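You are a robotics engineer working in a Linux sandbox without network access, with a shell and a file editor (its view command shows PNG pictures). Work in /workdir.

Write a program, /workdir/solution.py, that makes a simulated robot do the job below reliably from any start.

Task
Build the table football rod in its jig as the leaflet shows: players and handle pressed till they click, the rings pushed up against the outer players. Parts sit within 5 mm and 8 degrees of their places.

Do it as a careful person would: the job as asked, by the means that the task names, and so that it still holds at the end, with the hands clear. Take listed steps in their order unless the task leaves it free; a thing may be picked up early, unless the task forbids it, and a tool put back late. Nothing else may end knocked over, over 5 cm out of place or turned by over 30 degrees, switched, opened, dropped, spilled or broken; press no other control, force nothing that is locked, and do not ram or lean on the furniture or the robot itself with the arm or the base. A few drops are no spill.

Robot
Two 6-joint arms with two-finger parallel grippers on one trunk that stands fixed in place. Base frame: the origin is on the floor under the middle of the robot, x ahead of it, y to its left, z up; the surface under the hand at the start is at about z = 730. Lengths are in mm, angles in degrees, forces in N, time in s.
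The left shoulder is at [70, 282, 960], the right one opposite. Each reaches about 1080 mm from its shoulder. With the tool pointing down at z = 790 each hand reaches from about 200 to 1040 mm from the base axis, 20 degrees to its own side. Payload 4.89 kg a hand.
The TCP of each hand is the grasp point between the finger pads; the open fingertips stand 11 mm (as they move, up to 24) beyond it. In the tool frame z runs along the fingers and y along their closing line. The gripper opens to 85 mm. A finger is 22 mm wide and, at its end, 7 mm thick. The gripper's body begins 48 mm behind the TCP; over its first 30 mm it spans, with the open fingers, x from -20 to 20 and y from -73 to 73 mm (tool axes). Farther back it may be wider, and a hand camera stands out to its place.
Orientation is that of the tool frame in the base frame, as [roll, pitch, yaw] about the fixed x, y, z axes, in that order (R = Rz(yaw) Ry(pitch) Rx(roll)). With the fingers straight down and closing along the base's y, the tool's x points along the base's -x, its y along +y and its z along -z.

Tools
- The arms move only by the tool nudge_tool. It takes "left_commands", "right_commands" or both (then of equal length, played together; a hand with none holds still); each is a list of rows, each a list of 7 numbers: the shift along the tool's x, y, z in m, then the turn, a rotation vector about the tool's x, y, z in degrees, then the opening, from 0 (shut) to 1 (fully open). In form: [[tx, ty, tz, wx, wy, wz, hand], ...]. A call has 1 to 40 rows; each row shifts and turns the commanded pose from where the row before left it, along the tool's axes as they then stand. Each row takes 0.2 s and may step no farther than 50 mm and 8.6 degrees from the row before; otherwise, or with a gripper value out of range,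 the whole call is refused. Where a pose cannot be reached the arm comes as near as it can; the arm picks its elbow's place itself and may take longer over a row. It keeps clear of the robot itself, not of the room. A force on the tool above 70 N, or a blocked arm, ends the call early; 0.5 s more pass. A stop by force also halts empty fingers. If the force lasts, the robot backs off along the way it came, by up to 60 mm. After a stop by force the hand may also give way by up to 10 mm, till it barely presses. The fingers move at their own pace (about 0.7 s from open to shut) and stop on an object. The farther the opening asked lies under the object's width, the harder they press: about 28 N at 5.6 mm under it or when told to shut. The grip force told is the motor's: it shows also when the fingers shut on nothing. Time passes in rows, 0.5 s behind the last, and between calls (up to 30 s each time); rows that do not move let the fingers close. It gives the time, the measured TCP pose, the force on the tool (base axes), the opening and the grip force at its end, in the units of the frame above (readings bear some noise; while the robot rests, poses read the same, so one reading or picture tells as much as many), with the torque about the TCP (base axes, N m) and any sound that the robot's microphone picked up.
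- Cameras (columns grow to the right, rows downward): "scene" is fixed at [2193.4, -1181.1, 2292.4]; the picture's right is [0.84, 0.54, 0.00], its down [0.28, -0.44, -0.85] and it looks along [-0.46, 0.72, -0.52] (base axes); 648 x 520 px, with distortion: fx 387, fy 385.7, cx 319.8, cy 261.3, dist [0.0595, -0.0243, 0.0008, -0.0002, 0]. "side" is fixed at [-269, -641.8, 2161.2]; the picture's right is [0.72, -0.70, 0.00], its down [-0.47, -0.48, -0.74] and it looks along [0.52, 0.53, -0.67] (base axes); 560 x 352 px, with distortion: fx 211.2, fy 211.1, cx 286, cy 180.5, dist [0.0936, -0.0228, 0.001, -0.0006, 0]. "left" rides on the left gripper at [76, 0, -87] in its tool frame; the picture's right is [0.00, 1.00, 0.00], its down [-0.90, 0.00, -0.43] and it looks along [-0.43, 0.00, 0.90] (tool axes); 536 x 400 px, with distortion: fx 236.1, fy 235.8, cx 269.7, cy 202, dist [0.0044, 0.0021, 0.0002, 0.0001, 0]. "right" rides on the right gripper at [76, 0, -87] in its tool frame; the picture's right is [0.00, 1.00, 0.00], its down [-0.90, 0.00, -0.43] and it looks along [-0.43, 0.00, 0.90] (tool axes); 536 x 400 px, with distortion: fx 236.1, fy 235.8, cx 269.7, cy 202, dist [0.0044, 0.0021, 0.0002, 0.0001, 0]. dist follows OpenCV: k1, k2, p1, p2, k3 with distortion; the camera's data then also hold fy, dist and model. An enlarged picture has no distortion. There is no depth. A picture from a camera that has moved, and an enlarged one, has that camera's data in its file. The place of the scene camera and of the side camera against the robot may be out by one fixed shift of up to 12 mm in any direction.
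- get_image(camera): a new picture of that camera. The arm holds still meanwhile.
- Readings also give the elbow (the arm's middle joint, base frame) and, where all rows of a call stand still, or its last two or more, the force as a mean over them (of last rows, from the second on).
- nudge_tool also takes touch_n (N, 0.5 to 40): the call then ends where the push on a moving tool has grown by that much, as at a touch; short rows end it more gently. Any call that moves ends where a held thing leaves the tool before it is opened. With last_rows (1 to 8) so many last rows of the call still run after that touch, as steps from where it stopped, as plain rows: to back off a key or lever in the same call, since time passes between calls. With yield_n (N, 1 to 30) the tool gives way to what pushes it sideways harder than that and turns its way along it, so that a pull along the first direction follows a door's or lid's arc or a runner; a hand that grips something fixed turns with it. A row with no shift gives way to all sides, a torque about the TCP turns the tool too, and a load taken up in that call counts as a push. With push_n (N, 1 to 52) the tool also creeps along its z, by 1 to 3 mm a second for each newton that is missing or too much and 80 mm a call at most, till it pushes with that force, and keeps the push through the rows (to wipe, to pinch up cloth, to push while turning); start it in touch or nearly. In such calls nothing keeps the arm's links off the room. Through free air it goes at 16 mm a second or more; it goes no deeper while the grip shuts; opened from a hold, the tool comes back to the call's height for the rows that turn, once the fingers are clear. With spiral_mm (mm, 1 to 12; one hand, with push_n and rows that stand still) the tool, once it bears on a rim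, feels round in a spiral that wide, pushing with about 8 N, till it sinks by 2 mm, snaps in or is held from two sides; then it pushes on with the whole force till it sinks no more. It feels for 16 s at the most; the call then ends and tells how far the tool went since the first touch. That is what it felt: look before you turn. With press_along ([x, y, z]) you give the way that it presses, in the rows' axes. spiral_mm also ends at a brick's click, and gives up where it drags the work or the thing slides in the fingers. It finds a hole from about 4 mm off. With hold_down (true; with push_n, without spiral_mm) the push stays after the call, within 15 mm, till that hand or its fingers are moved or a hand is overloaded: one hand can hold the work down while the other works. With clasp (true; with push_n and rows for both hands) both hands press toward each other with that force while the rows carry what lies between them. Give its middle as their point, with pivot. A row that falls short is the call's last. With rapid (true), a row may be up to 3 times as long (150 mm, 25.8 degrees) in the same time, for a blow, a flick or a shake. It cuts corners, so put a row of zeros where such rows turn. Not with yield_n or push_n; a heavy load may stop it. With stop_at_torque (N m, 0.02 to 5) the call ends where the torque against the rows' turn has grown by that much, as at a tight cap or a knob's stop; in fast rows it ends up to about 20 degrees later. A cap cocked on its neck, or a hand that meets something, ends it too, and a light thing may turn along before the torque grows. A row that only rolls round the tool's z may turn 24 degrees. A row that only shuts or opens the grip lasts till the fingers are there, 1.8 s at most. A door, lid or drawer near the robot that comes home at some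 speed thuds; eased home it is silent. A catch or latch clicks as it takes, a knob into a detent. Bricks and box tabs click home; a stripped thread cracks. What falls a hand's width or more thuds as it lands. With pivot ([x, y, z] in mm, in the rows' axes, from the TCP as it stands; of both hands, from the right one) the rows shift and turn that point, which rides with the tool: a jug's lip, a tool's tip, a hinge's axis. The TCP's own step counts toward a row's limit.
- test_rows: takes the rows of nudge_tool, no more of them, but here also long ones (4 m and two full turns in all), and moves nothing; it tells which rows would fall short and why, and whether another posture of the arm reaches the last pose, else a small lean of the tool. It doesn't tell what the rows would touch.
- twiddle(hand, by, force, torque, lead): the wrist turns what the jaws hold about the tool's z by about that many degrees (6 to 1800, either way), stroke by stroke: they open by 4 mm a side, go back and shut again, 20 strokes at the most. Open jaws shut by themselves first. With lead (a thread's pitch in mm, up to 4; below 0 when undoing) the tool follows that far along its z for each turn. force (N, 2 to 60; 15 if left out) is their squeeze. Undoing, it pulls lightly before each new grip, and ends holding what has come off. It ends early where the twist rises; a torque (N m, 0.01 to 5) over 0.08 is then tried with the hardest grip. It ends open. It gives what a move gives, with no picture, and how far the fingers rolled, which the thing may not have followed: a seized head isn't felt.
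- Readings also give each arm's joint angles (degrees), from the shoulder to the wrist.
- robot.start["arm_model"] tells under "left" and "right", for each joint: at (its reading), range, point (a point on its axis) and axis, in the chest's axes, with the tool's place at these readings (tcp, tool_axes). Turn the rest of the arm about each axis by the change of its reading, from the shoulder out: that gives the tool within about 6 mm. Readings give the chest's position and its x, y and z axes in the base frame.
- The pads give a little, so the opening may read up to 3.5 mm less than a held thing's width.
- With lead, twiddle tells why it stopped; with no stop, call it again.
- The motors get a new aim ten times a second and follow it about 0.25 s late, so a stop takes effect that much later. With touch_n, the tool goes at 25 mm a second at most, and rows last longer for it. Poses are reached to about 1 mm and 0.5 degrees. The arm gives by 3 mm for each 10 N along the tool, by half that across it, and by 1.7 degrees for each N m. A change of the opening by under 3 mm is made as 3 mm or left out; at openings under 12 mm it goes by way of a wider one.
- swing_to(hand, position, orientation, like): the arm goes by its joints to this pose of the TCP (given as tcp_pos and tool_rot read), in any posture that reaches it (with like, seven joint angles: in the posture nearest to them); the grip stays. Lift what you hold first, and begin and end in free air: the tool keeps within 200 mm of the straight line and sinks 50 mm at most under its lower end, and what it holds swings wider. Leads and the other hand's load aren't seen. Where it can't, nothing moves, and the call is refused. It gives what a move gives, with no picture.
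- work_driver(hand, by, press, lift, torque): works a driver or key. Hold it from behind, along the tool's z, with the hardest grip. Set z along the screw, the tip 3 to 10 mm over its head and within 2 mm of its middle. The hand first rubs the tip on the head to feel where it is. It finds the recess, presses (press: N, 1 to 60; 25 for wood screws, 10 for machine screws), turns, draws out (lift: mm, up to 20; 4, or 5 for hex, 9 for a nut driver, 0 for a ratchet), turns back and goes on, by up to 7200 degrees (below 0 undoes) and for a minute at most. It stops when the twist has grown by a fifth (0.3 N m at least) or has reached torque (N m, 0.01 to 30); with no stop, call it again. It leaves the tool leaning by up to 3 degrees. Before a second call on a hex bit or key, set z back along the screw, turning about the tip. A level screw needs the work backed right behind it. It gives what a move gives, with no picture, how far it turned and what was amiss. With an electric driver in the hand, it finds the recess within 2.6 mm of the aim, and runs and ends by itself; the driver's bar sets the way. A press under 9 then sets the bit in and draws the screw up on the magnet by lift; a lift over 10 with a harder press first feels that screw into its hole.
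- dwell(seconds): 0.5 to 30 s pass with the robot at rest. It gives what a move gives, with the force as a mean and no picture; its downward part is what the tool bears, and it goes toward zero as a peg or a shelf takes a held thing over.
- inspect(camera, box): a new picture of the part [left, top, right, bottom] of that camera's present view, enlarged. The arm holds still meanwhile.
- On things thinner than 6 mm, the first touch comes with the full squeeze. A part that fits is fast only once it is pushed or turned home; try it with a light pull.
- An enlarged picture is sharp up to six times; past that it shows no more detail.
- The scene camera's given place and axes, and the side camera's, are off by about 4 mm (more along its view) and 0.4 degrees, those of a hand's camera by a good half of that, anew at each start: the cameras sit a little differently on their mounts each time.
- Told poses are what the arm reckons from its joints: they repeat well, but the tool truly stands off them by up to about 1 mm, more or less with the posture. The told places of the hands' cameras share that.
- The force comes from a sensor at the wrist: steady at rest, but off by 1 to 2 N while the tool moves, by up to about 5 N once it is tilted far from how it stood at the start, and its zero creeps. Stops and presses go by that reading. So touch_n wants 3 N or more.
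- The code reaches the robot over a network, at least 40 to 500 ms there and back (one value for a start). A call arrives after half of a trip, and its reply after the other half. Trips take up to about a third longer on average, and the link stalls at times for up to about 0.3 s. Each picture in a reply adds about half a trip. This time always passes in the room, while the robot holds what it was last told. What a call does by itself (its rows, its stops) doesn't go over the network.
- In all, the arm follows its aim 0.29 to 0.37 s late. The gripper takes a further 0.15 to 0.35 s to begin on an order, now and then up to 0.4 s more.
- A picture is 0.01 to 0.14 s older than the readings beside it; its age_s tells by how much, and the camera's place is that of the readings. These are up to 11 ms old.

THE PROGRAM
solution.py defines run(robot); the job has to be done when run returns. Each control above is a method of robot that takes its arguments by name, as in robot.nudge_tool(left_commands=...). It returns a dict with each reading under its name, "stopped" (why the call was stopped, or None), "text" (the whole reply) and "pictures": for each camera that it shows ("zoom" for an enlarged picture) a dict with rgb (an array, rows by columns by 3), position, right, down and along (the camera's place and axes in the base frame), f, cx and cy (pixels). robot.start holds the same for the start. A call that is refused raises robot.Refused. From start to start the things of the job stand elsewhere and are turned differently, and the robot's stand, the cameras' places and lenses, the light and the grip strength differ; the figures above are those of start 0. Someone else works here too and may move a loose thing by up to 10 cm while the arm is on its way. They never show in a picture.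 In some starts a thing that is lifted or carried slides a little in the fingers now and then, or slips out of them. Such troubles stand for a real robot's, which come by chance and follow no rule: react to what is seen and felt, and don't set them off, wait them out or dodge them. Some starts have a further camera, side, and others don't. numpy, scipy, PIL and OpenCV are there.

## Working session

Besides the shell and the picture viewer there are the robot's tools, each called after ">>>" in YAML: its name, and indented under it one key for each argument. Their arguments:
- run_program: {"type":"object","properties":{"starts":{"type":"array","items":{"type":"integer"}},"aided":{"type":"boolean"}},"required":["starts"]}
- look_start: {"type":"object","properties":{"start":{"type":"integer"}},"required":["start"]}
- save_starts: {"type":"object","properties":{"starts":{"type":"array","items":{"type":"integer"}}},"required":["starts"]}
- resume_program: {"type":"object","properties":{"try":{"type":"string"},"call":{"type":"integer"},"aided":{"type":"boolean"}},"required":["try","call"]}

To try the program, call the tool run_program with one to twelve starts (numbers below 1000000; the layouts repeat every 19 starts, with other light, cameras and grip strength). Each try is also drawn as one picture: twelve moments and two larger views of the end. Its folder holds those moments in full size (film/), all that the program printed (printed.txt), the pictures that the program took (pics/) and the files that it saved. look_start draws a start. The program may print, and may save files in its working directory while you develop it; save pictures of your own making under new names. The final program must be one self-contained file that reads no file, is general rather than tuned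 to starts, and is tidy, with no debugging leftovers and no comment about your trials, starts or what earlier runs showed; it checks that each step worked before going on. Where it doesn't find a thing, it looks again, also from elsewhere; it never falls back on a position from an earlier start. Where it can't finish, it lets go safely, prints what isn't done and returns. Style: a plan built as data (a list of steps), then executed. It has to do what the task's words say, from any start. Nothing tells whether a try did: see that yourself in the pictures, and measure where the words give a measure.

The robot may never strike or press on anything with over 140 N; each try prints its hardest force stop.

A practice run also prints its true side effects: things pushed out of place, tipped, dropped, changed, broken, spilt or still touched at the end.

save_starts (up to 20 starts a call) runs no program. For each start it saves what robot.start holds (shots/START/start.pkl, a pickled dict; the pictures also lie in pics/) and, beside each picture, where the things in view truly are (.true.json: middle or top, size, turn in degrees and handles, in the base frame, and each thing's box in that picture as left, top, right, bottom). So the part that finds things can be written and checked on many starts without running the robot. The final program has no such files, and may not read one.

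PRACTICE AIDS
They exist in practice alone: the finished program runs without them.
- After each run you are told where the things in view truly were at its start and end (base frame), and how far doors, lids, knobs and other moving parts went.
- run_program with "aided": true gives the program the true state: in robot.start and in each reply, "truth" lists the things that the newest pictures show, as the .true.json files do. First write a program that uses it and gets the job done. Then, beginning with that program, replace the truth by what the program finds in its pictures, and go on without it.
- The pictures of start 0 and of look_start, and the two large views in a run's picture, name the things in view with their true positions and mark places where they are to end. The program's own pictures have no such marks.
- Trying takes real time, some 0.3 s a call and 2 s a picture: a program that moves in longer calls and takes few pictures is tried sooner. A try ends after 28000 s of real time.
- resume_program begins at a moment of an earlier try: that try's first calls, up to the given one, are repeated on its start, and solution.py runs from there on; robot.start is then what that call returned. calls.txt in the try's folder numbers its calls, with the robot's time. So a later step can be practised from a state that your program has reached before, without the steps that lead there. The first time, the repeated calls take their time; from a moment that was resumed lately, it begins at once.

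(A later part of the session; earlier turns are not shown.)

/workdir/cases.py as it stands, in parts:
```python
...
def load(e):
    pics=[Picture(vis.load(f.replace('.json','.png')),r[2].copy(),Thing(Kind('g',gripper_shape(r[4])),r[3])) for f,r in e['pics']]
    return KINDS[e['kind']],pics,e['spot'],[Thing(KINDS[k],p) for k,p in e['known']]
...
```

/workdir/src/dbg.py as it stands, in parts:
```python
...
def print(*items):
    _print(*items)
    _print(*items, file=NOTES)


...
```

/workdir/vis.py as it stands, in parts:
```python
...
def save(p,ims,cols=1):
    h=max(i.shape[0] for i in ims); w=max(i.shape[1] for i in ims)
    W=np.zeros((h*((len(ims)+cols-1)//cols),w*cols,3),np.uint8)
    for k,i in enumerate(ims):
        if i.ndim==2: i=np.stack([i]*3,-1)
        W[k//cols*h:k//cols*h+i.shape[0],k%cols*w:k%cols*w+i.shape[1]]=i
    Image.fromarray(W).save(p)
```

View /workdir/runs/052_start401/film.png

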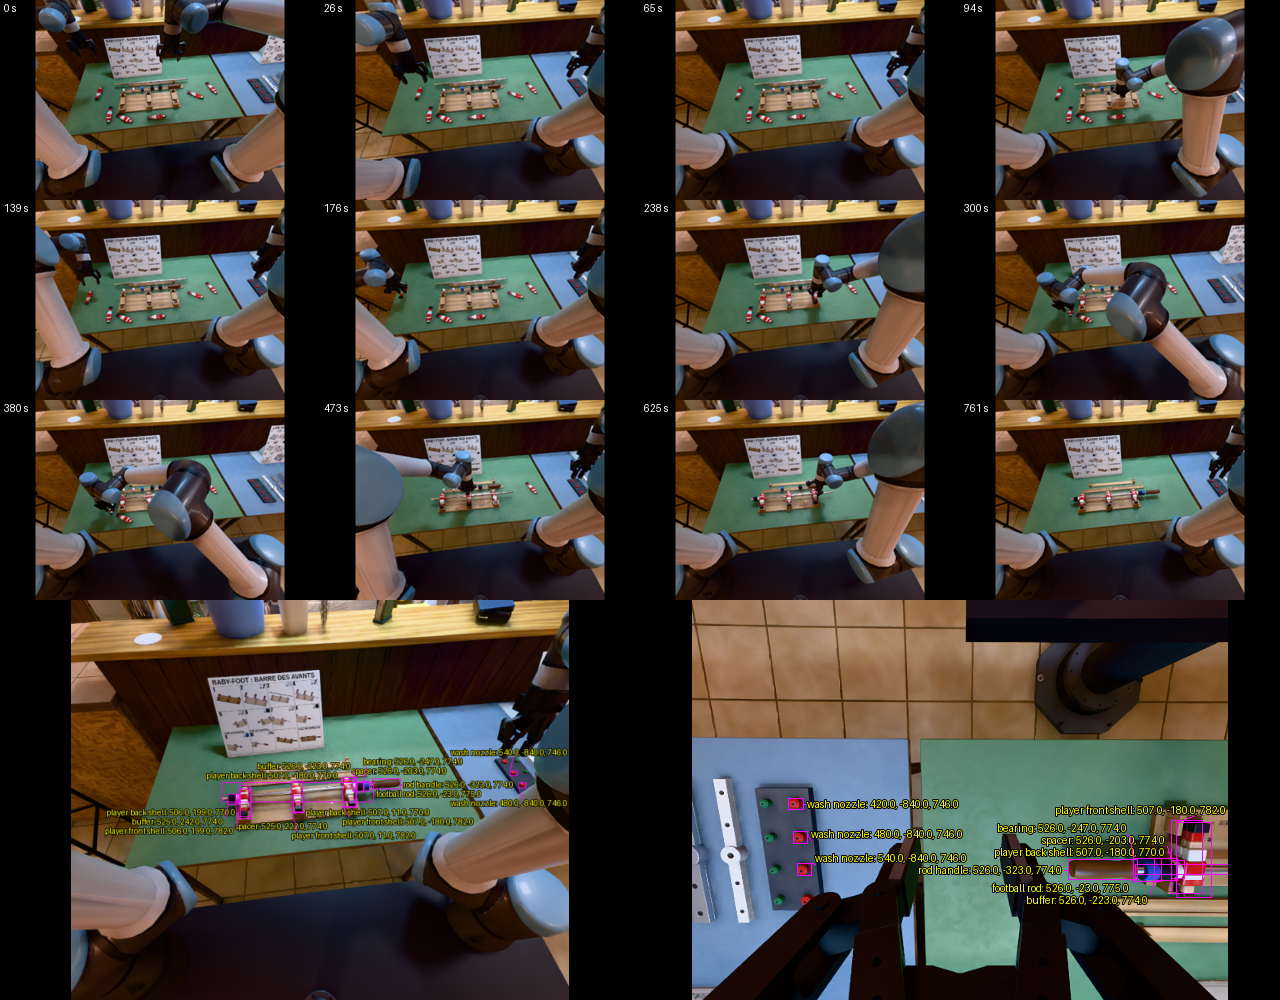

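```bash
cd /workdir; ls runs/052_start401; head -5 runs/052_start401/calls.txt; for r in runs/052*; do echo $r snaps $(grep -ci 'snap\|click' $r/calls.txt) thuds $(grep -ci thud $r/calls.txt); done
```

```text
calls.txt
film
film.png
pics
printed.txt
solution.py
1 3.4 s nudge_tool
2 6.5 s nudge_tool
3 7.7 s nudge_tool
4 7.8 s get_image
5 10.1 s nudge_tool
runs/052_start400 snaps 0 thuds 0
runs/052_start401 snaps 0 thuds 0
runs/052_start402 snaps 0 thuds 0
runs/052_start403 snaps 0 thuds 0
runs/052_start404 snaps 0 thuds 0
runs/052_start405 snaps 0 thuds 0
runs/052_start406 snaps 0 thuds 0
runs/052_start407 snaps 0 thuds 0
runs/052_start408 snaps 0 thuds 0
runs/052_start409 snaps 0 thuds 0
```

>>> run_program:
  starts: [410,411,412,413,414,415,416,417,418]

```text
start 410: the program ran to its end; ended at 578 s after 390 calls; force stops 0; side effects: none; picture: runs/053_start410/film.png
truly, at the start (base frame, mm): player back shell middle [457.0, 410.0, 739.0], turned -100.0 degrees; player back shell middle [366.0, -103.0, 739.0], turned -17.0 degrees; player back shell middle [456.0, -476.0, 739.0], turned 46.0 degrees; football rod middle [681.0, -30.0, 758.0], turned 0.0 degrees; spacer middle [622.0, 124.0, 749.0], turned 0.0 degrees; buffer middle [622.0, -24.0, 751.0], turned 91.0 degrees; spacer middle [622.0, 199.0, 749.0], turned 0.0 degrees; buffer middle [622.0, -89.0, 751.0], turned -90.0 degrees; bearing middle [622.0, 55.0, 753.0], turned 180.0 degrees; player front shell middle [368.0, 227.0, 737.0], turned -161.0 degrees; player front shell middle [356.0, 52.0, 737.0], turned -8.0 degrees; player front shell middle [453.0, -323.0, 737.0], turned -121.0 degrees; rod handle middle [622.0, -205.0, 750.0], turned -2.0 degrees; leaflet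 middle [826.0, -106.0, 863.0], turned -93.0 degrees
truly, at the end (base frame, mm): player back shell middle [506.0, 199.0, 770.0], turned -90.0 degrees; player back shell middle [507.0, 11.0, 770.0], turned -90.0 degrees; player back shell middle [507.0, -180.0, 770.0], turned -90.0 degrees; football rod middle [525.0, -23.0, 775.0], turned -180.0 degrees; spacer middle [526.0, -203.0, 774.0], turned 0.0 degrees; buffer middle [524.0, 242.0, 774.0], turned 36.0 degrees; spacer middle [524.0, 222.0, 774.0], turned 1.0 degrees; buffer middle [526.0, -223.0, 774.0], turned -1.0 degrees; bearing middle [526.0, -247.0, 774.0], turned -180.0 degrees; player front shell middle [506.0, 199.0, 782.0], turned -90.0 degrees; player front shell middle [507.0, 10.0, 782.0], turned -90.0 degrees; player front shell middle [507.0, -180.0, 782.0], turned -90.0 degrees; rod handle middle [527.0, -323.0, 774.0], turned 178.0 degrees; wash nozzle middle [420.0, -840.0, 746.0], turned -90.0 degrees; wash nozzle middle [480.0, -840.0, 746.0], turned -90.0 degrees; wash nozzle middle [540.0, -840.0, 746.0], turned -90.0 degrees
The rod is built.

start 411: the program ran to its end; ended at 807 s after 470 calls; force stops 1, the hardest at 79 N; side effects: none; picture: runs/053_start411/film.png
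truly, at the start (base frame, mm): player back shell middle [468.0, 264.0, 739.0], turned -123.0 degrees; player back shell middle [434.0, -75.0, 739.0], turned -169.0 degrees; player back shell middle [538.0, -362.0, 739.0], turned 45.0 degrees; football rod middle [731.0, -80.0, 758.0], turned 0.0 degrees; spacer middle [672.0, 74.0, 749.0], turned 0.0 degrees; buffer middle [672.0, -74.0, 751.0], turned 91.0 degrees; spacer middle [672.0, 149.0, 749.0], turned 0.0 degrees; buffer middle [672.0, -139.0, 751.0], turned -90.0 degrees; bearing middle [672.0, 5.0, 753.0], turned 180.0 degrees; player front shell middle [660.0, 278.0, 737.0], turned 84.0 degrees; player front shell middle [422.0, 67.0, 737.0], turned -125.0 degrees; player front shell middle [514.0, -508.0, 737.0], turned -110.0 degrees; rod handle middle [672.0, -255.0, 750.0], turned -2.0 degrees; leaflet middle [896.0, -113.0, 863.0], turned -84.0 degrees
truly, at the end (base frame, mm): player back shell middle [557.0, 149.0, 770.0], turned -90.0 degrees; player back shell middle [556.0, -39.0, 770.0], turned -90.0 degrees; player back shell middle [556.0, -230.0, 770.0], turned -90.0 degrees; football rod middle [575.0, -73.0, 775.0], turned 180.0 degrees; spacer middle [575.0, -253.0, 774.0], turned 0.0 degrees; buffer middle [575.0, 192.0, 774.0], turned 165.0 degrees; spacer middle [575.0, 172.0, 774.0], turned 1.0 degrees; buffer middle [575.0, -273.0, 774.0], turned 0.0 degrees; bearing middle [575.0, -298.0, 774.0], turned 180.0 degrees; player front shell middle [557.0, 149.0, 782.0], turned -90.0 degrees; player front shell middle [556.0, -39.0, 782.0], turned -90.0 degrees; player front shell middle [556.0, -230.0, 783.0], turned -90.0 degrees; rod handle middle [575.0, -373.0, 774.0], turned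 180.0 degrees; wash nozzle middle [470.0, -890.0, 746.0], turned -90.0 degrees
Trouble in 'thread the right buffer': the buffer slipped out of the fingers
Trouble in 'thread the right buffer': the right arm was stopped on its way
The rod is built.

start 412: the program ran to its end; ended at 648 s after 379 calls; force stops 0; side effects: none; picture: runs/053_start412/film.png
truly, at the start (base frame, mm): player back shell middle [380.0, 190.0, 739.0], turned -150.0 degrees; player back shell middle [384.0, -168.0, 739.0], turned 9.0 degrees; player back shell middle [562.0, -483.0, 739.0], turned 4.0 degrees; football rod middle [681.0, -80.0, 758.0], turned 0.0 degrees; spacer middle [622.0, 74.0, 749.0], turned 0.0 degrees; buffer middle [622.0, -74.0, 751.0], turned 91.0 degrees; spacer middle [622.0, 149.0, 749.0], turned 0.0 degrees; buffer middle [622.0, -139.0, 751.0], turned -90.0 degrees; bearing middle [622.0, 5.0, 753.0], turned 180.0 degrees; player front shell middle [543.0, 311.0, 737.0], turned 44.0 degrees; player front shell middle [379.0, 7.0, 737.0], turned 23.0 degrees; player front shell middle [479.0, -355.0, 737.0], turned 63.0 degrees; rod handle middle [622.0, -255.0, 750.0], turned -2.0 degrees; leaflet middle [857.0, -44.0, 863.0], turned -82.0 degrees
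truly, at the end (base frame, mm): player back shell middle [507.0, 149.0, 770.0], turned -90.0 degrees; player back shell middle [506.0, -39.0, 770.0], turned -90.0 degrees; player back shell middle [507.0, -230.0, 770.0], turned -90.0 degrees; football rod middle [526.0, -73.0, 775.0], turned -180.0 degrees; spacer middle [526.0, -253.0, 774.0], turned 0.0 degrees; buffer middle [525.0, 192.0, 774.0], turned 180.0 degrees; spacer middle [525.0, 172.0, 774.0], turned 0.0 degrees; buffer middle [526.0, -273.0, 774.0], turned 0.0 degrees; bearing middle [526.0, -297.0, 774.0], turned 0.0 degrees; player front shell middle [507.0, 149.0, 782.0], turned -90.0 degrees; player front shell middle [506.0, -39.0, 782.0], turned -90.0 degrees; player front shell middle [507.0, -230.0, 782.0], turned -90.0 degrees; rod handle middle [526.0, -373.0, 774.0], turned 1.0 degrees; wash nozzle middle [420.0, -890.0, 746.0], turned -90.0 degrees; wash nozzle middle [480.0, -890.0, 746.0], turned -90.0 degrees
The rod is built.

start 413: the program ran to its end; ended at 619 s after 411 calls; force stops 0; side effects: none; picture: runs/053_start413/film.png
truly, at the start (base frame, mm): player back shell middle [362.0, 248.0, 739.0], turned -167.0 degrees; player back shell middle [369.0, -277.0, 739.0], turned -15.0 degrees; player back shell middle [559.0, -460.0, 739.0], turned -154.0 degrees; football rod middle [681.0, -80.0, 758.0], turned 0.0 degrees; spacer middle [622.0, 74.0, 749.0], turned 0.0 degrees; buffer middle [622.0, -74.0, 751.0], turned 91.0 degrees; spacer middle [622.0, 149.0, 749.0], turned 0.0 degrees; buffer middle [622.0, -139.0, 751.0], turned -90.0 degrees; bearing middle [622.0, 5.0, 753.0], turned 180.0 degrees; player front shell middle [565.0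, 279.0, 737.0], turned 115.0 degrees; player front shell middle [388.0, -41.0, 737.0], turned 7.0 degrees; player front shell middle [399.0, -434.0, 737.0], turned -24.0 degrees; rod handle middle [622.0, -255.0, 750.0], turned -2.0 degrees; leaflet middle [838.0, 29.0, 863.0], turned -82.0 degrees
truly, at the end (base frame, mm): player back shell middle [505.0, 149.0, 770.0], turned -90.0 degrees; player back shell middle [506.0, -39.0, 770.0], turned -90.0 degrees; player back shell middle [506.0, -230.0, 770.0], turned -90.0 degrees; football rod middle [525.0, -73.0, 775.0], turned -180.0 degrees; spacer middle [526.0, -253.0, 774.0], turned 0.0 degrees; buffer middle [524.0, 192.0, 774.0], turned 180.0 degrees; spacer middle [524.0, 172.0, 774.0], turned 0.0 degrees; buffer middle [526.0, -273.0, 774.0], turned 180.0 degrees; bearing middle [526.0, -297.0, 774.0], turned -180.0 degrees; player front shell middle [505.0, 149.0, 782.0], turned -90.0 degrees; player front shell middle [506.0, -39.0, 782.0], turned -90.0 degrees; player front shell middle [506.0, -230.0, 782.0], turned -90.0 degrees; rod handle middle [526.0, -373.0, 774.0], turned 0.0 degrees; wash nozzle middle [420.0, -890.0, 746.0], turned -90.0 degrees; wash nozzle middle [480.0, -890.0, 746.0], turned -90.0 degrees
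The rod is built.

start 414: the program ran to its end; ended at 704 s after 404 calls; force stops 0; side effects: none; picture: runs/053_start414/film.png
truly, at the start (base frame, mm): player back shell middle [358.0, 329.0, 739.0], turned -154.0 degrees; player back shell middle [335.0, -250.0, 739.0], turned 9.0 degrees; player back shell middle [350.0, -395.0, 739.0], turned -93.0 degrees; football rod middle [631.0, -130.0, 758.0], turned 0.0 degrees; spacer middle [571.0, 24.0, 749.0], turned 0.0 degrees; buffer middle [572.0, -124.0, 751.0], turned 91.0 degrees; spacer middle [572.0, 99.0, 749.0], turned 0.0 degrees; buffer middle [572.0, -189.0, 751.0], turned -90.0 degrees; bearing middle [572.0, -45.0, 753.0], turned 180.0 degrees; player front shell middle [321.0, -40.0, 737.0], turned -46.0 degrees; player front shell middle [370.0, 177.0, 737.0], turned 81.0 degrees; player front shell middle [532.0, -451.0, 737.0], turned -89.0 degrees; rod handle middle [572.0, -305.0, 750.0], turned -2.0 degrees; leaflet middle [799.0, -142.0, 863.0], turned -87.0 degrees
truly, at the end (base frame, mm): player back shell middle [455.0, 99.0, 770.0], turned -90.0 degrees; player back shell middle [456.0, -89.0, 770.0], turned -90.0 degrees; player back shell middle [457.0, -280.0, 770.0], turned -90.0 degrees; football rod middle [475.0, -123.0, 775.0], turned -180.0 degrees; spacer middle [476.0, -303.0, 774.0], turned -1.0 degrees; buffer middle [474.0, 143.0, 774.0], turned 180.0 degrees; spacer middle [474.0, 122.0, 774.0], turned 0.0 degrees; buffer middle [476.0, -323.0, 774.0], turned -180.0 degrees; bearing middle [476.0, -347.0, 774.0], turned -180.0 degrees; player front shell middle [456.0, -89.0, 782.0], turned -90.0 degrees; player front shell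 middle [455.0, 99.0, 782.0], turned -90.0 degrees; player front shell middle [457.0, -280.0, 782.0], turned -90.0 degrees; rod handle middle [477.0, -423.0, 774.0], turned 1.0 degrees
The rod is built.

start 415: the program ran to its end; ended at 804 s after 422 calls; force stops 0; side effects: none; picture: runs/053_start415/film.png
truly, at the start (base frame, mm): player back shell middle [439.0, 405.0, 739.0], turned -140.0 degrees; player back shell middle [383.0, -166.0, 739.0], turned 33.0 degrees; player back shell middle [420.0, -322.0, 739.0], turned 63.0 degrees; football rod middle [681.0, -30.0, 758.0], turned 0.0 degrees; spacer middle [622.0, 124.0, 749.0], turned 0.0 degrees; buffer middle [622.0, -24.0, 751.0], turned 91.0 degrees; spacer middle [622.0, 199.0, 749.0], turned 0.0 degrees; buffer middle [622.0, -89.0, 751.0], turned -90.0 degrees; bearing middle [622.0, 55.0, 753.0], turned 180.0 degrees; player front shell middle [441.0, 298.0, 737.0], turned 91.0 degrees; player front shell middle [371.0, 84.0, 737.0], turned 52.0 degrees; player front shell middle [483.0, -515.0, 737.0], turned -37.0 degrees; rod handle middle [622.0, -205.0, 750.0], turned -2.0 degrees; leaflet middle [814.0, -95.0, 863.0], turned -92.0 degrees
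truly, at the end (base frame, mm): player back shell middle [505.0, 200.0, 770.0], turned -90.0 degrees; player back shell middle [506.0, 11.0, 770.0], turned -90.0 degrees; player back shell middle [507.0, -180.0, 770.0], turned -90.0 degrees; football rod middle [525.0, -23.0, 775.0], turned -180.0 degrees; spacer middle [526.0, -203.0, 774.0], turned 180.0 degrees; buffer middle [524.0, 243.0, 774.0], turned 0.0 degrees; spacer middle [524.0, 223.0, 774.0], turned 0.0 degrees; buffer middle [526.0, -223.0, 774.0], turned 180.0 degrees; bearing middle [526.0, -247.0, 774.0], turned -180.0 degrees; player front shell middle [505.0, 200.0, 782.0], turned -90.0 degrees; player front shell middle [506.0, 11.0, 782.0], turned -90.0 degrees; player front shell middle [507.0, -180.0, 782.0], turned -90.0 degrees; rod handle middle [526.0, -323.0, 774.0], turned 1.0 degrees; wash nozzle middle [420.0, -840.0, 746.0], turned -90.0 degrees; wash nozzle middle [480.0, -840.0, 746.0], turned -90.0 degrees; wash nozzle middle [540.0, -840.0, 746.0], turned -90.0 degrees
The rod is built.

start 416: the program ran to its end; ended at 591 s after 382 calls; force stops 0; side effects: none; picture: runs/053_start416/film.png
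truly, at the start (base frame, mm): player back shell middle [543.0, 272.0, 739.0], turned -101.0 degrees; player back shell middle [542.0, -304.0, 739.0], turned 79.0 degrees; player back shell middle [622.0, -455.0, 739.0], turned -13.0 degrees; football rod middle [781.0, -80.0, 758.0], turned 0.0 degrees; spacer middle [722.0, 74.0, 749.0], turned 0.0 degrees; buffer middle [722.0, -74.0, 751.0], turned 91.0 degrees; spacer middle [722.0, 149.0, 749.0], turned 0.0 degrees; buffer middle [722.0, -139.0, 751.0], turned -90.0 degrees; bearing middle [722.0, 5.0, 753.0], turned 180.0 degrees; player front shell middle [714.0, 279.0, 737.0], turned -17.0 degrees; player front shell middle [476.0, 152.0, 737.0], turned 164.0 degrees; player front shell middle [514.0, -465.0, 737.0], turned 49.0 degrees; rod handle middle [722.0, -255.0, 750.0], turned -2.0 degrees
truly, at the end (base frame, mm): player back shell middle [605.0, 149.0, 770.0], turned -90.0 degrees; player back shell middle [606.0, -39.0, 770.0], turned -90.0 degrees; player back shell middle [606.0, -231.0, 770.0], turned -90.0 degrees; football rod middle [625.0, -73.0, 775.0], turned -180.0 degrees; spacer middle [625.0, -254.0, 774.0], turned 0.0 degrees; buffer middle [624.0, 192.0, 774.0], turned 53.0 degrees; spacer middle [624.0, 172.0, 774.0], turned 1.0 degrees; buffer middle [626.0, -274.0, 774.0], turned 0.0 degrees; bearing middle [625.0, -298.0, 774.0], turned 180.0 degrees; player front shell middle [605.0, 149.0, 782.0], turned -90.0 degrees; player front shell middle [606.0, -39.0, 782.0], turned -90.0 degrees; player front shell middle [606.0, -231.0, 782.0], turned -90.0 degrees; rod handle middle [626.0, -373.0, 774.0], turned 0.0 degrees
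The rod is built.

start 417: the program ran to its end; ended at 803 s after 491 calls; force stops 0; side effects: none; picture: runs/053_start417/film.png
truly, at the start (base frame, mm): player back shell middle [370.0, 328.0, 739.0], turned 141.0 degrees; player back shell middle [348.0, -118.0, 739.0], turned 53.0 degrees; player back shell middle [538.0, -396.0, 739.0], turned 177.0 degrees; football rod middle [681.0, -30.0, 758.0], turned 0.0 degrees; spacer middle [622.0, 124.0, 749.0], turned 0.0 degrees; buffer middle [622.0, -24.0, 751.0], turned 91.0 degrees; spacer middle [622.0, 199.0, 749.0], turned 0.0 degrees; buffer middle [622.0, -89.0, 751.0], turned -90.0 degrees; bearing middle [622.0, 55.0, 753.0], turned 180.0 degrees; player front shell middle [513.0, 325.0, 737.0], turned 60.0 degrees; player front shell middle [365.0, 105.0, 737.0], turned -4.0 degrees; player front shell middle [318.0, -324.0, 737.0], turned -13.0 degrees; rod handle middle [622.0, -205.0, 750.0], turned -2.0 degrees; leaflet middle [869.0, -17.0, 863.0], turned -90.0 degrees
truly, at the end (base frame, mm): player back shell middle [506.0, 199.0, 770.0], turned -90.0 degrees; player back shell middle [507.0, 11.0, 770.0], turned -90.0 degrees; player back shell middle [507.0, -180.0, 770.0], turned -90.0 degrees; football rod middle [526.0, -24.0, 775.0], turned -180.0 degrees; spacer middle [526.0, -204.0, 774.0], turned 0.0 degrees; buffer middle [525.0, 242.0, 774.0], turned -178.0 degrees; spacer middle [526.0, 222.0, 774.0], turned -1.0 degrees; buffer middle [526.0, -224.0, 774.0], turned 180.0 degrees; bearing middle [526.0, -248.0, 774.0], turned 0.0 degrees; player front shell middle [506.0, 199.0, 782.0], turned -90.0 degrees; player front shell middle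 [507.0, 11.0, 782.0], turned -90.0 degrees; player front shell middle [507.0, -180.0, 782.0], turned -90.0 degrees; rod handle middle [526.0, -324.0, 774.0], turned 0.0 degrees; wash nozzle middle [420.0, -840.0, 746.0], turned -90.0 degrees; wash nozzle middle [480.0, -840.0, 746.0], turned -90.0 degrees; wash nozzle middle [540.0, -840.0, 746.0], turned -90.0 degrees
Trouble in 'lay the middle back shell': the back shell does not lie in its place
The rod is built.

start 418: the program ran to its end; ended at 615 s after 406 calls; force stops 0; side effects: none; picture: runs/053_start418/film.png
truly, at the start (base frame, mm): player back shell middle [520.0, 353.0, 739.0], turned -62.0 degrees; player back shell middle [617.0, -378.0, 739.0], turned -135.0 degrees; player back shell middle [499.0, -356.0, 739.0], turned 172.0 degrees; football rod middle [781.0, -80.0, 758.0], turned 0.0 degrees; spacer middle [722.0, 74.0, 749.0], turned 0.0 degrees; buffer middle [722.0, -74.0, 751.0], turned 91.0 degrees; spacer middle [722.0, 149.0, 749.0], turned 0.0 degrees; buffer middle [722.0, -139.0, 751.0], turned -90.0 degrees; bearing middle [722.0, 5.0, 753.0], turned 180.0 degrees; player front shell middle [658.0, 320.0, 737.0], turned 35.0 degrees; player front shell middle [468.0, -1.0, 737.0], turned 134.0 degrees; player front shell middle [548.0, -565.0, 737.0], turned -18.0 degrees; rod handle middle [722.0, -255.0, 750.0], turned -2.0 degrees
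truly, at the end (base frame, mm): player back shell middle [607.0, 150.0, 770.0], turned -90.0 degrees; player back shell middle [607.0, -230.0, 770.0], turned -90.0 degrees; player back shell middle [606.0, -39.0, 770.0], turned -90.0 degrees; football rod middle [626.0, -73.0, 775.0], turned -180.0 degrees; spacer middle [626.0, -253.0, 774.0], turned 0.0 degrees; buffer middle [625.0, 194.0, 774.0], turned -2.0 degrees; spacer middle [626.0, 174.0, 774.0], turned -1.0 degrees; buffer middle [626.0, -273.0, 774.0], turned 180.0 degrees; bearing middle [626.0, -297.0, 774.0], turned 180.0 degrees; player front shell middle [607.0, 150.0, 782.0], turned -90.0 degrees; player front shell middle [606.0, -39.0, 782.0], turned -90.0 degrees; player front shell middle [607.0, -230.0, 782.0], turned -90.0 degrees; rod handle middle [626.0, -373.0, 774.0], turned 1.0 degrees
Trouble in 'lay the left back shell': the back shell slipped out of the fingers
The rod is built.
```

```bash
cd /workdir; ls runs/053_start411/pics | grep png | tr '\n' ' '; echo; awk 'NR>=315 && NR<=400' runs/053_start411/calls.txt | tr '\n' ';'; cat mont.py; cat runs/053_start411/printed.txt
```

```text
000_left.png 000_right.png 000_scene.png 000_side.png 005_right.png 007_right.png 010_right.png 012_right.png 016_left.png 019_left.png 022_left.png 024_left.png 027_left.png 030_left.png 037_right.png 040_right.png 043_right.png 046_right.png 055_zoom.png 059_zoom.png 067_left.png 068_zoom.png 075_zoom.png 078_zoom.png 082_zoom.png 090_left.png 091_zoom.png 098_zoom.png 104_zoom.png 107_zoom.png 115_right.png 116_zoom.png 122_right.png 123_zoom.png 128_right.png 129_zoom.png 136_zoom.png 139_zoom.png 142_zoom.png 150_right.png 151_zoom.png 158_right.png 165_zoom.png 171_zoom.png 184_left.png 185_zoom.png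 192_zoom.png 212_zoom.png 215_zoom.png 222_left.png 223_zoom.png 230_zoom.png 250_zoom.png 253_zoom.png 261_right.png 262_zoom.png 268_zoom.png 289_zoom.png 292_zoom.png 300_zoom.png 306_left.png 310_zoom.png 313_zoom.png 321_zoom.png 324_zoom.png 329_left.png 334_zoom.png 337_zoom.png 345_zoom.png 351_right.png 354_zoom.png 357_zoom.png 370_zoom.png 372_zoom.png 374_zoom.png 378_zoom.png 380_zoom.png 382_zoom.png 385_zoom.png 389_zoom.png 396_zoom.png 398_zoom.png 400_zoom.png 404_zoom.png 408_zoom.png 417_zoom.png 421_zoom.png 423_zoom.png 426_zoom.png 428_zoom.png 431_zoom.png 437_right.png 440_zoom.png 443_zoom.png 451_zoom.png 459_right.png 463_zoom.png 466_zoom.png 474_zoom.png 480_right.png 482_right.png 497_right.png 499_right.png 507_right.png 510_left.png 516_left.png 
315 518.2 s inspect;316 518.9 s test_rows;317 520.3 s nudge_tool;318 520.5 s inspect;319 521.4 s test_rows;320 522.5 s nudge_tool;321 525.1 s nudge_tool;322 526.5 s nudge_tool;323 527.6 s nudge_tool;324 529.2 s nudge_tool;325 531.2 s nudge_tool;326 532.6 s nudge_tool;327 533.6 s nudge_tool;328 533.7 s test_rows;329 538.5 s nudge_tool;330 538.7 s inspect;331 541.4 s nudge_tool;332 541.6 s inspect;333 544.2 s nudge_tool;334 544.4 s inspect;335 560.2 s test_rows;336 562.8 s nudge_tool;337 563.0 s inspect;338 565.7 s nudge_tool;339 565.9 s inspect;340 568.6 s nudge_tool;341 568.7 s inspect;342 584.0 s test_rows;343 586.2 s nudge_tool;344 586.4 s inspect;345 587.1 s test_rows;346 593.8 s nudge_tool;347 594.0 s inspect;348 594.8 s test_rows;349 598.1 s nudge_tool;350 599.1 s nudge_tool;351 600.1 s nudge_tool;352 600.3 s test_rows;353 605.3 s nudge_tool;354 605.5 s inspect;355 608.1 s nudge_tool;356 608.3 s inspect;357 611.0 s nudge_tool;358 611.4 s inspect;359 624.1 s test_rows;360 630.7 s nudge_tool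;361 630.9 s inspect;362 631.6 s test_rows;363 638.2 s nudge_tool;364 639.2 s nudge_tool;365 639.4 s inspect;366 640.0 s test_rows;367 646.0 s nudge_tool;368 648.6 s nudge_tool;369 650.2 s nudge_tool;370 651.4 s nudge_tool;371 653.2 s nudge_tool;372 662.0 s nudge_tool;373 663.0 s nudge_tool;374 663.2 s inspect;375 664.7 s nudge_tool;376 667.7 s nudge_tool;377 667.9 s inspect;378 669.4 s nudge_tool;379 669.5 s inspect;380 671.1 s nudge_tool;381 673.1 s nudge_tool;382 673.3 s inspect;383 674.8 s nudge_tool;384 675.0 s inspect;385 676.4 s nudge_tool;386 679.4 s nudge_tool;387 679.5 s inspect;388 683.9 s nudge_tool;389 685.3 s nudge_tool;390 686.6 s nudge_tool;391 688.0 s nudge_tool;392 689.6 s nudge_tool;393 689.8 s get_image;394 690.7 s test_rows;395 693.9 s nudge_tool;396 694.1 s inspect;397 694.7 s test_rows;398 696.1 s nudge_tool;399 696.3 s inspect;400 697.1 s test_rows;import sys
from PIL import Image
out,cols,rotf=sys.argv[1],int(sys.argv[2]),int(sys.argv[3]); fs=sys.argv[4:]
ims=[Image.open(f).convert('RGB') for f in fs]
w=max(i.width for i in ims);h=max(i.height for i in ims)
W=Image.new('RGB',(w*cols,h*((len(ims)+cols-1)//cols)))
for k,i in enumerate(ims): W.paste(i.rotate(180) if rotf else i,(k%cols*w,k//cols*h))
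W.save(out)
Trouble in 'thread the right buffer': the buffer slipped out of the fingers
Trouble in 'thread the right buffer': the right arm was stopped on its way
The rod is built.
```

View /workdir/runs/053_start411/film.png

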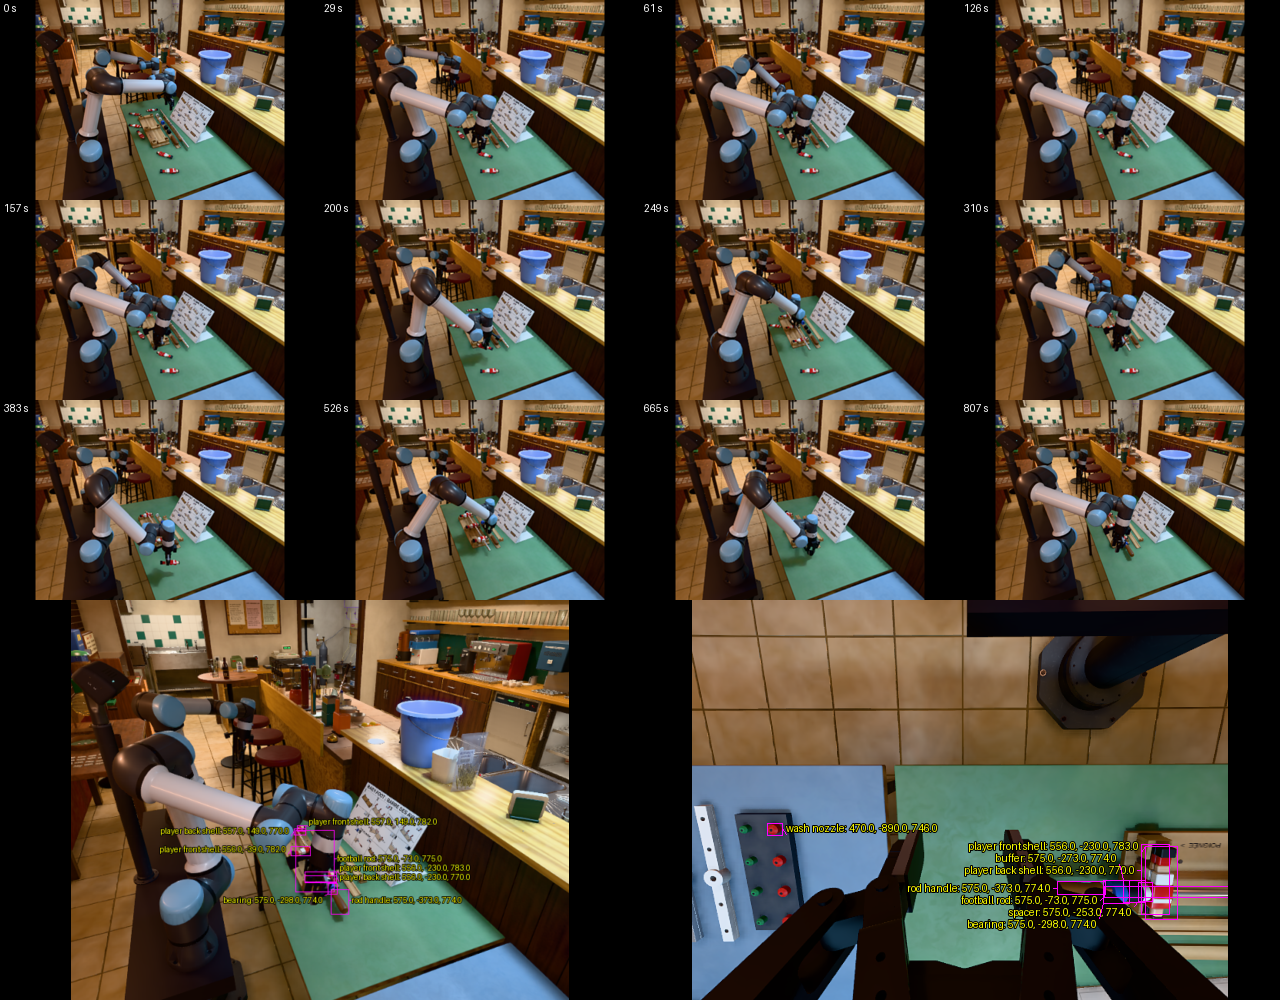

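```bash
cd /workdir && P=runs/053_start411/pics; python3 mont.py v/a.png 4 0 $P/{357,370,372,374,378,380,382,385,389,396,398,400,404,408,417,421}_zoom.png && python3 - <<'E'
from PIL import Image
import json,numpy as np
i=Image.open('/workdir/v/a.png'); i.resize((1600,int(i.height*1600/i.width))).save('/workdir/v/a.png')
for n in (354,357,370,372,374,378,380,382,385,389,396,398,400,404,408,417,421):
    j=json.load(open(f'/workdir/runs/053_start411/pics/{n}_zoom.json')); print(n,np.round(j['position']),np.round(j['along'],2),np.round(j['right'],2))
E
```

```text
354 [673. -64. 932.] [-0.   -0.43 -0.9 ] [ 1.  0. -0.]
357 [673. -65. 885.] [ 0.   -0.43 -0.9 ] [ 1. -0.  0.]
370 [ 528. -222.  945.] [ 0.43  0.   -0.9 ] [-0.  1.  0.]
372 [ 591. -298.  973.] [-0.16  0.   -0.99] [0. 1. 0.]
374 [ 528. -372.  946.] [ 0.43 -0.   -0.9 ] [-0.  1. -0.]
378 [ 553. -163.  945.] [ 0.43 -0.   -0.9 ] [-0.  1. -0.]
380 [ 617. -238.  973.] [-0.17  0.   -0.99] [-0.  1.  0.]
382 [ 553. -313.  946.] [ 0.43 -0.   -0.9 ] [ 0.  1. -0.]
385 [ 565. -217.  928.] [ 0.42  0.   -0.91] [0. 1. 0.]
389 [ 717. -217.  878.] [-0.44 -0.   -0.9 ] [ 0. -1.  0.]
396 [ 554. -142.  945.] [ 0.43 -0.   -0.9 ] [-0.  1. -0.]
398 [ 618. -217.  974.] [-0.17 -0.   -0.99] [-0.  1.  0.]
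400 [ 554. -292.  946.] [ 0.43 -0.   -0.9 ] [-0.  1. -0.]
404 [ 717. -217.  927.] [-0.44 -0.   -0.9 ] [ 0. -1.  0.]
408 [ 565. -219.  880.] [ 0.41  0.   -0.91] [0.01 1.   0.01]
417 [ 576. -326.  876.] [ 0.   -0.43 -0.9 ] [ 1.    0.01 -0.  ]
421 [ 575. -301.  875.] [-0.   -0.44 -0.9 ] [ 1.  0. -0.]
```

View /workdir/v/a.png

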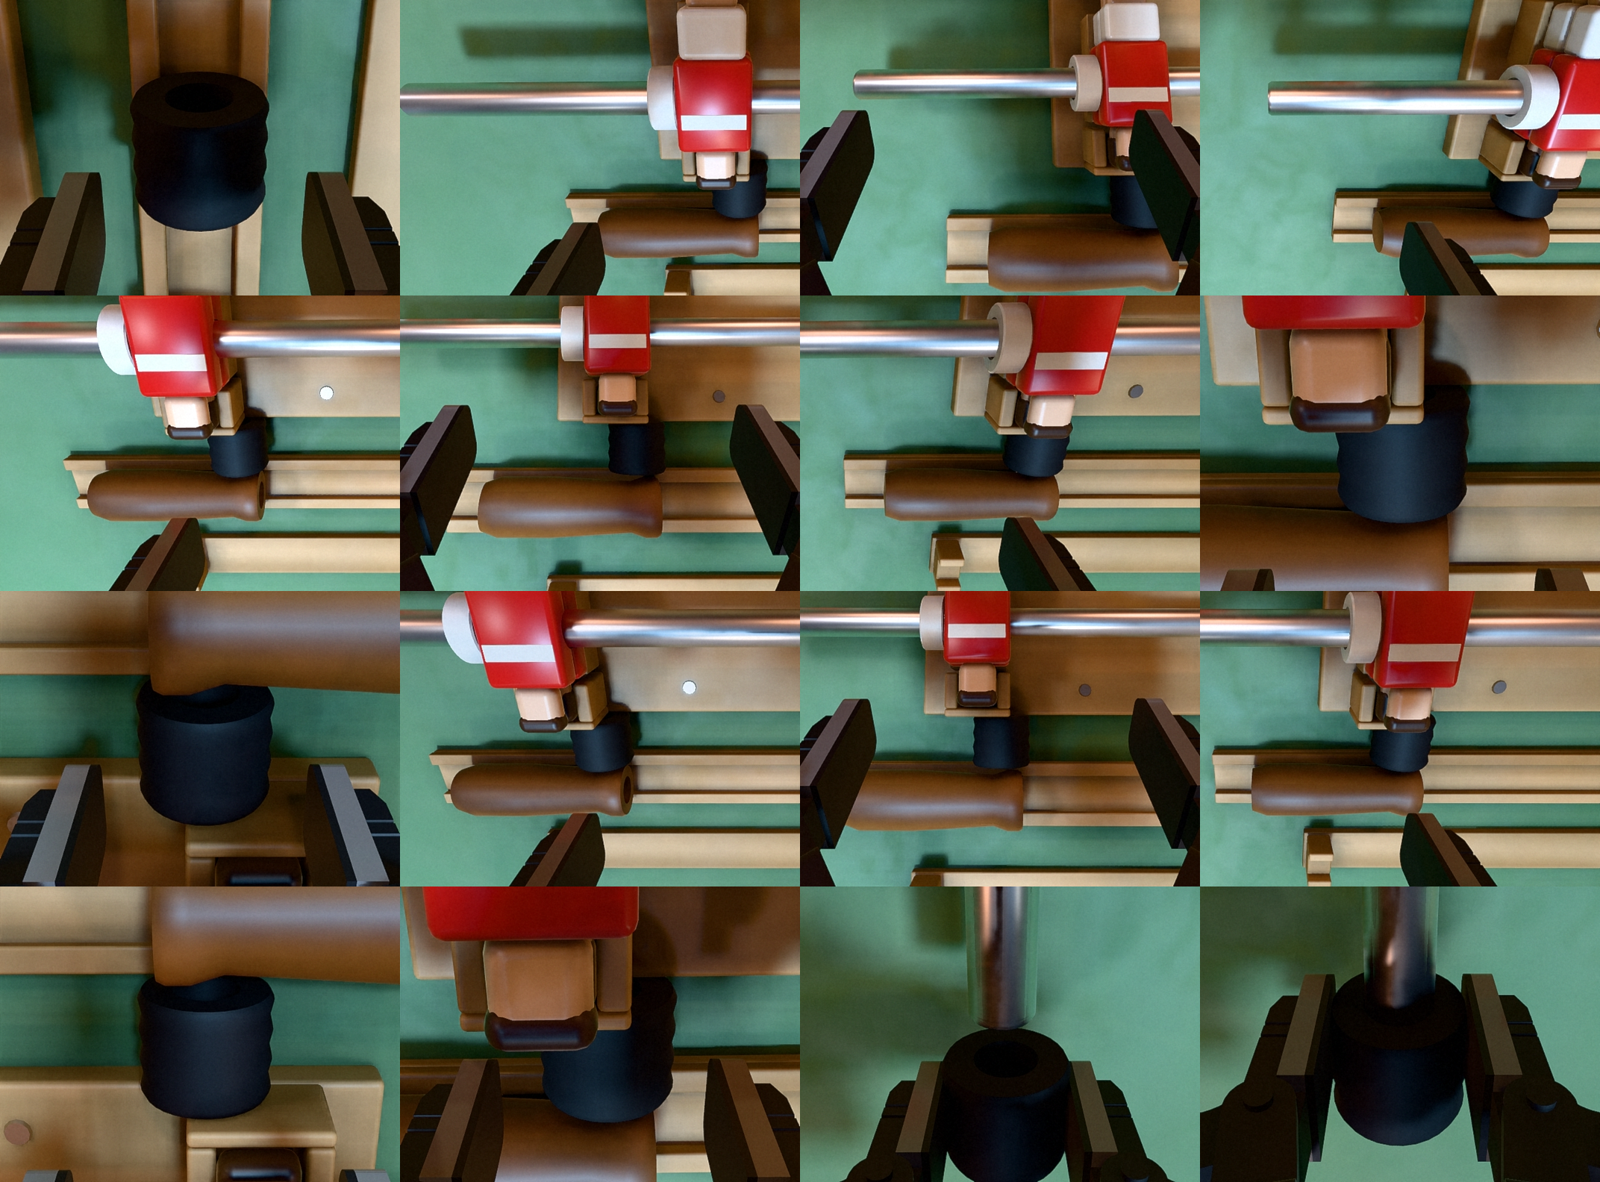

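```bash
cd /workdir && cp solution.py bak/final_19of19.py && cat > solution.py <<'E'
def run(robot):
    print(robot.start["text"])
    for cam in ("right", "scene", "side"):
        try:
            robot.get_image(camera=cam)
        except Exception as e:
            print(e)
E
```

```text
(no output)
```

>>> resume_program:
  try: "053_start411"
  call: 349

```text
start 411: the program ran to its end; ended at 599 s after 3 calls; force stops 1, the hardest at 79 N; side effects: rod front2 is still touched; picture: runs/054_start411/film.png
truly, at the start (base frame, mm): player back shell middle [468.0, 264.0, 739.0], turned -123.0 degrees; player back shell middle [434.0, -75.0, 739.0], turned -169.0 degrees; player back shell middle [538.0, -362.0, 739.0], turned 45.0 degrees; football rod middle [731.0, -80.0, 758.0], turned 0.0 degrees; spacer middle [672.0, 74.0, 749.0], turned 0.0 degrees; buffer middle [672.0, -74.0, 751.0], turned 91.0 degrees; spacer middle [672.0, 149.0, 749.0], turned 0.0 degrees; buffer middle [672.0, -139.0, 751.0], turned -90.0 degrees; bearing middle [672.0, 5.0, 753.0], turned 180.0 degrees; player front shell middle [660.0, 278.0, 737.0], turned 84.0 degrees; player front shell middle [422.0, 67.0, 737.0], turned -125.0 degrees; player front shell middle [514.0, -508.0, 737.0], turned -110.0 degrees; rod handle middle [672.0, -255.0, 750.0], turned -2.0 degrees; leaflet middle [896.0, -113.0, 863.0], turned -84.0 degrees
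truly, at the end (base frame, mm): player back shell middle [556.0, 149.0, 770.0], turned -90.0 degrees; player back shell middle [555.0, -40.0, 770.0], turned -90.0 degrees; player back shell middle [555.0, -229.0, 771.0], turned -90.0 degrees; football rod middle [574.0, -74.0, 776.0], turned -179.0 degrees; spacer middle [574.0, -253.0, 776.0], turned -2.0 degrees; buffer middle [575.0, 195.0, 774.0], turned -27.0 degrees; spacer middle [575.0, 175.0, 774.0], turned -1.0 degrees; buffer middle [639.0, -217.0, 746.0], turned -90.0 degrees; bearing middle [672.0, 5.0, 753.0], turned 180.0 degrees; player front shell middle [556.0, 149.0, 782.0], turned -90.0 degrees; player front shell middle [555.0, -40.0, 782.0], turned -90.0 degrees; player front shell middle [555.0, -228.0, 784.0], turned -89.0 degrees; rod handle middle [672.0, -255.0, 750.0], turned -180.0 degrees; leaflet middle [896.0, -113.0, 863.0], turned -84.0 degrees
clock: 598.1
left_tcp_pos: [399.4, 560.3, 1039.8]
left_tool_rot: [-179.9, -14.9, -179.9]
left_wrist_force: [-1.1, -0.5, -0.2]
left_moment: [0.1, -0.14, -0.01]
left_grip_width: 43.6
left_grasp_force: 0.0
left_joint angles: [-37.5, -10.4, 0.0, 112.7, 90.3, 98.9, -36.5]
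left_elbow: [3.0, 367.8, 1378.0]
right_tcp_pos: [649.2, -240.3, 796.4]
right_tool_rot: [-179.6, -3.1, -82.6]
right_wrist_force: [4.5, -3.7, 0.4]
right_moment: [-0.11, 0.04, 0.09]
right_grip_width: 43.6
right_grasp_force: 0.0
right_joint angles: [5.6, 32.5, 0.0, 103.3, 136.3, 93.1, -91.8]
right_elbow: [287.1, -390.1, 1317.9]
right joints allow a turn about the tool's z of: [260.0, -80.0]
chest position: [-0.2, 0.1, 960.1]
chest axes: [[1.0, 0.0005, 0.0001], [-0.0005, 1.0, -0.0001], [-0.0001, 0.0001, 1.0]]
heard: pop
stops so far: 1, the hardest at 79 N
stopped in row 14 (right hand): the force on the tool passed its limit at 79 N (the readings are from after the stop); the commanded pose is now the measured one
```

```bash
cd /workdir && cp bak/final_19of19.py solution.py; grep -n -A4 'def slight' src/p0_pose.py; grep -h -o 'heard: .*' runs/*/notes.txt | sort | uniq -c; grep -l 'heard: pop' runs/*/notes.txt; ls runs/053_start417/pics | grep png | head -60 | tr '\n' ' '; awk 'NR>=60 && NR<=190' runs/053_start417/calls.txt | tr '\n' ';' | sed 's/nudge_tool/n/g'
```

```text
76:def slight(change, size):
77-    """Whether a change of pose is under so many mm and degrees."""
78-    return max(np.linalg.norm(change[:3, 3]), np.linalg.norm(turn_of(change))) < size
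79-
80-
    227 heard: snap
      6 heard: thud
      1 heard: thud, thud
000_left.png 000_right.png 000_scene.png 000_side.png 005_right.png 007_right.png 010_right.png 012_right.png 016_left.png 019_left.png 022_left.png 024_left.png 027_left.png 030_left.png 037_right.png 040_right.png 043_right.png 046_right.png 054_zoom.png 058_zoom.png 069_left.png 070_zoom.png 077_left.png 078_zoom.png 086_left.png 087_zoom.png 092_left.png 093_zoom.png 099_left.png 100_zoom.png 107_zoom.png 111_zoom.png 114_zoom.png 122_left.png 123_zoom.png 129_left.png 130_zoom.png 135_left.png 136_zoom.png 142_left.png 143_zoom.png 148_left.png 149_zoom.png 155_left.png 156_zoom.png 162_zoom.png 168_zoom.png 170_zoom.png 172_zoom.png 176_zoom.png 179_zoom.png 186_left.png 187_zoom.png 194_zoom.png 198_zoom.png 201_zoom.png 209_right.png 210_zoom.png 217_zoom.png 220_zoom.png 60 159.3 s inspect;61 161.0 s n;62 162.1 s n;63 163.2 s n;64 164.2 s n;65 165.9 s n;66 167.4 s n;67 167.6 s get_image;68 167.9 s inspect;69 169.8 s n;70 170.8 s n;71 172.6 s n;72 174.0 s n;73 174.2 s get_image;74 174.5 s inspect;75 176.4 s n;76 177.4 s n;77 179.2 s n;78 180.6 s n;79 180.8 s get_image;80 181.1 s inspect;81 183.0 s n;82 184.1 s n;83 186.6 s n;84 188.0 s n;85 189.2 s n;86 189.4 s inspect;87 190.1 s test_rows;88 197.8 s n;89 197.9 s inspect;90 198.7 s test_rows;91 200.3 s n;92 200.5 s inspect;93 201.3 s test_rows;94 202.4 s n;95 205.1 s n;96 206.7 s n;97 208.4 s n;98 215.8 s n;99 216.0 s get_image;100 216.3 s inspect;101 218.3 s n;102 219.3 s n;103 221.2 s n;104 222.7 s n;105 222.9 s get_image;106 223.2 s inspect;107 224.9 s n;108 225.9 s n;109 227.6 s n;110 229.1 s n;111 229.3 s get_image;112 229.6 s inspect;113 231.3 s n;114 232.4 s n;115 234.3 s n;116 235.7 s n;117 235.9 s get_image;118 236.2 s inspect;119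 237.9 s n;120 239.0 s n;121 240.5 s n;122 241.9 s n;123 242.1 s get_image;124 242.4 s inspect;125 244.3 s n;126 245.4 s n;127 247.1 s n;128 248.5 s n;129 248.7 s get_image;130 249.0 s inspect;131 250.8 s n;132 251.9 s n;133 253.9 s n;134 255.3 s n;135 256.6 s n;136 256.9 s inspect;137 258.1 s n;138 259.1 s n;139 259.4 s test_rows;140 262.0 s n;141 262.2 s inspect;142 264.9 s n;143 265.1 s inspect;144 267.9 s n;145 268.1 s inspect;146 274.8 s test_rows;147 276.9 s n;148 277.1 s inspect;149 277.7 s test_rows;150 279.1 s n;151 279.3 s inspect;152 279.9 s test_rows;153 280.9 s n;154 283.4 s n;155 284.8 s n;156 286.3 s n;157 287.8 s n;158 288.0 s get_image;159 288.3 s inspect;160 290.0 s n;161 291.0 s n;162 293.2 s n;163 294.6 s n;164 295.9 s n;165 296.1 s inspect;166 300.5 s n;167 300.7 s test_rows;168 305.3 s n;169 305.5 s inspect;170 306.2 s test_rows;171 307.8 s n;172 308.0 s inspect;173 308.7 s test_rows;174 309.7 s n;175 312.2 s n;176 313.8 s n;177 315.4 s n;178 319.7 s n;179 319.9 s get_image;180 320.2 s inspect;181 321.9 s n;182 323.0 s n;183 325.2 s n;184 326.7 s n;185 328.0 s n;186 328.2 s inspect;187 329.3 s test_rows;188 333.9 s n;189 334.1 s inspect;190 335.3 s test_rows;
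```

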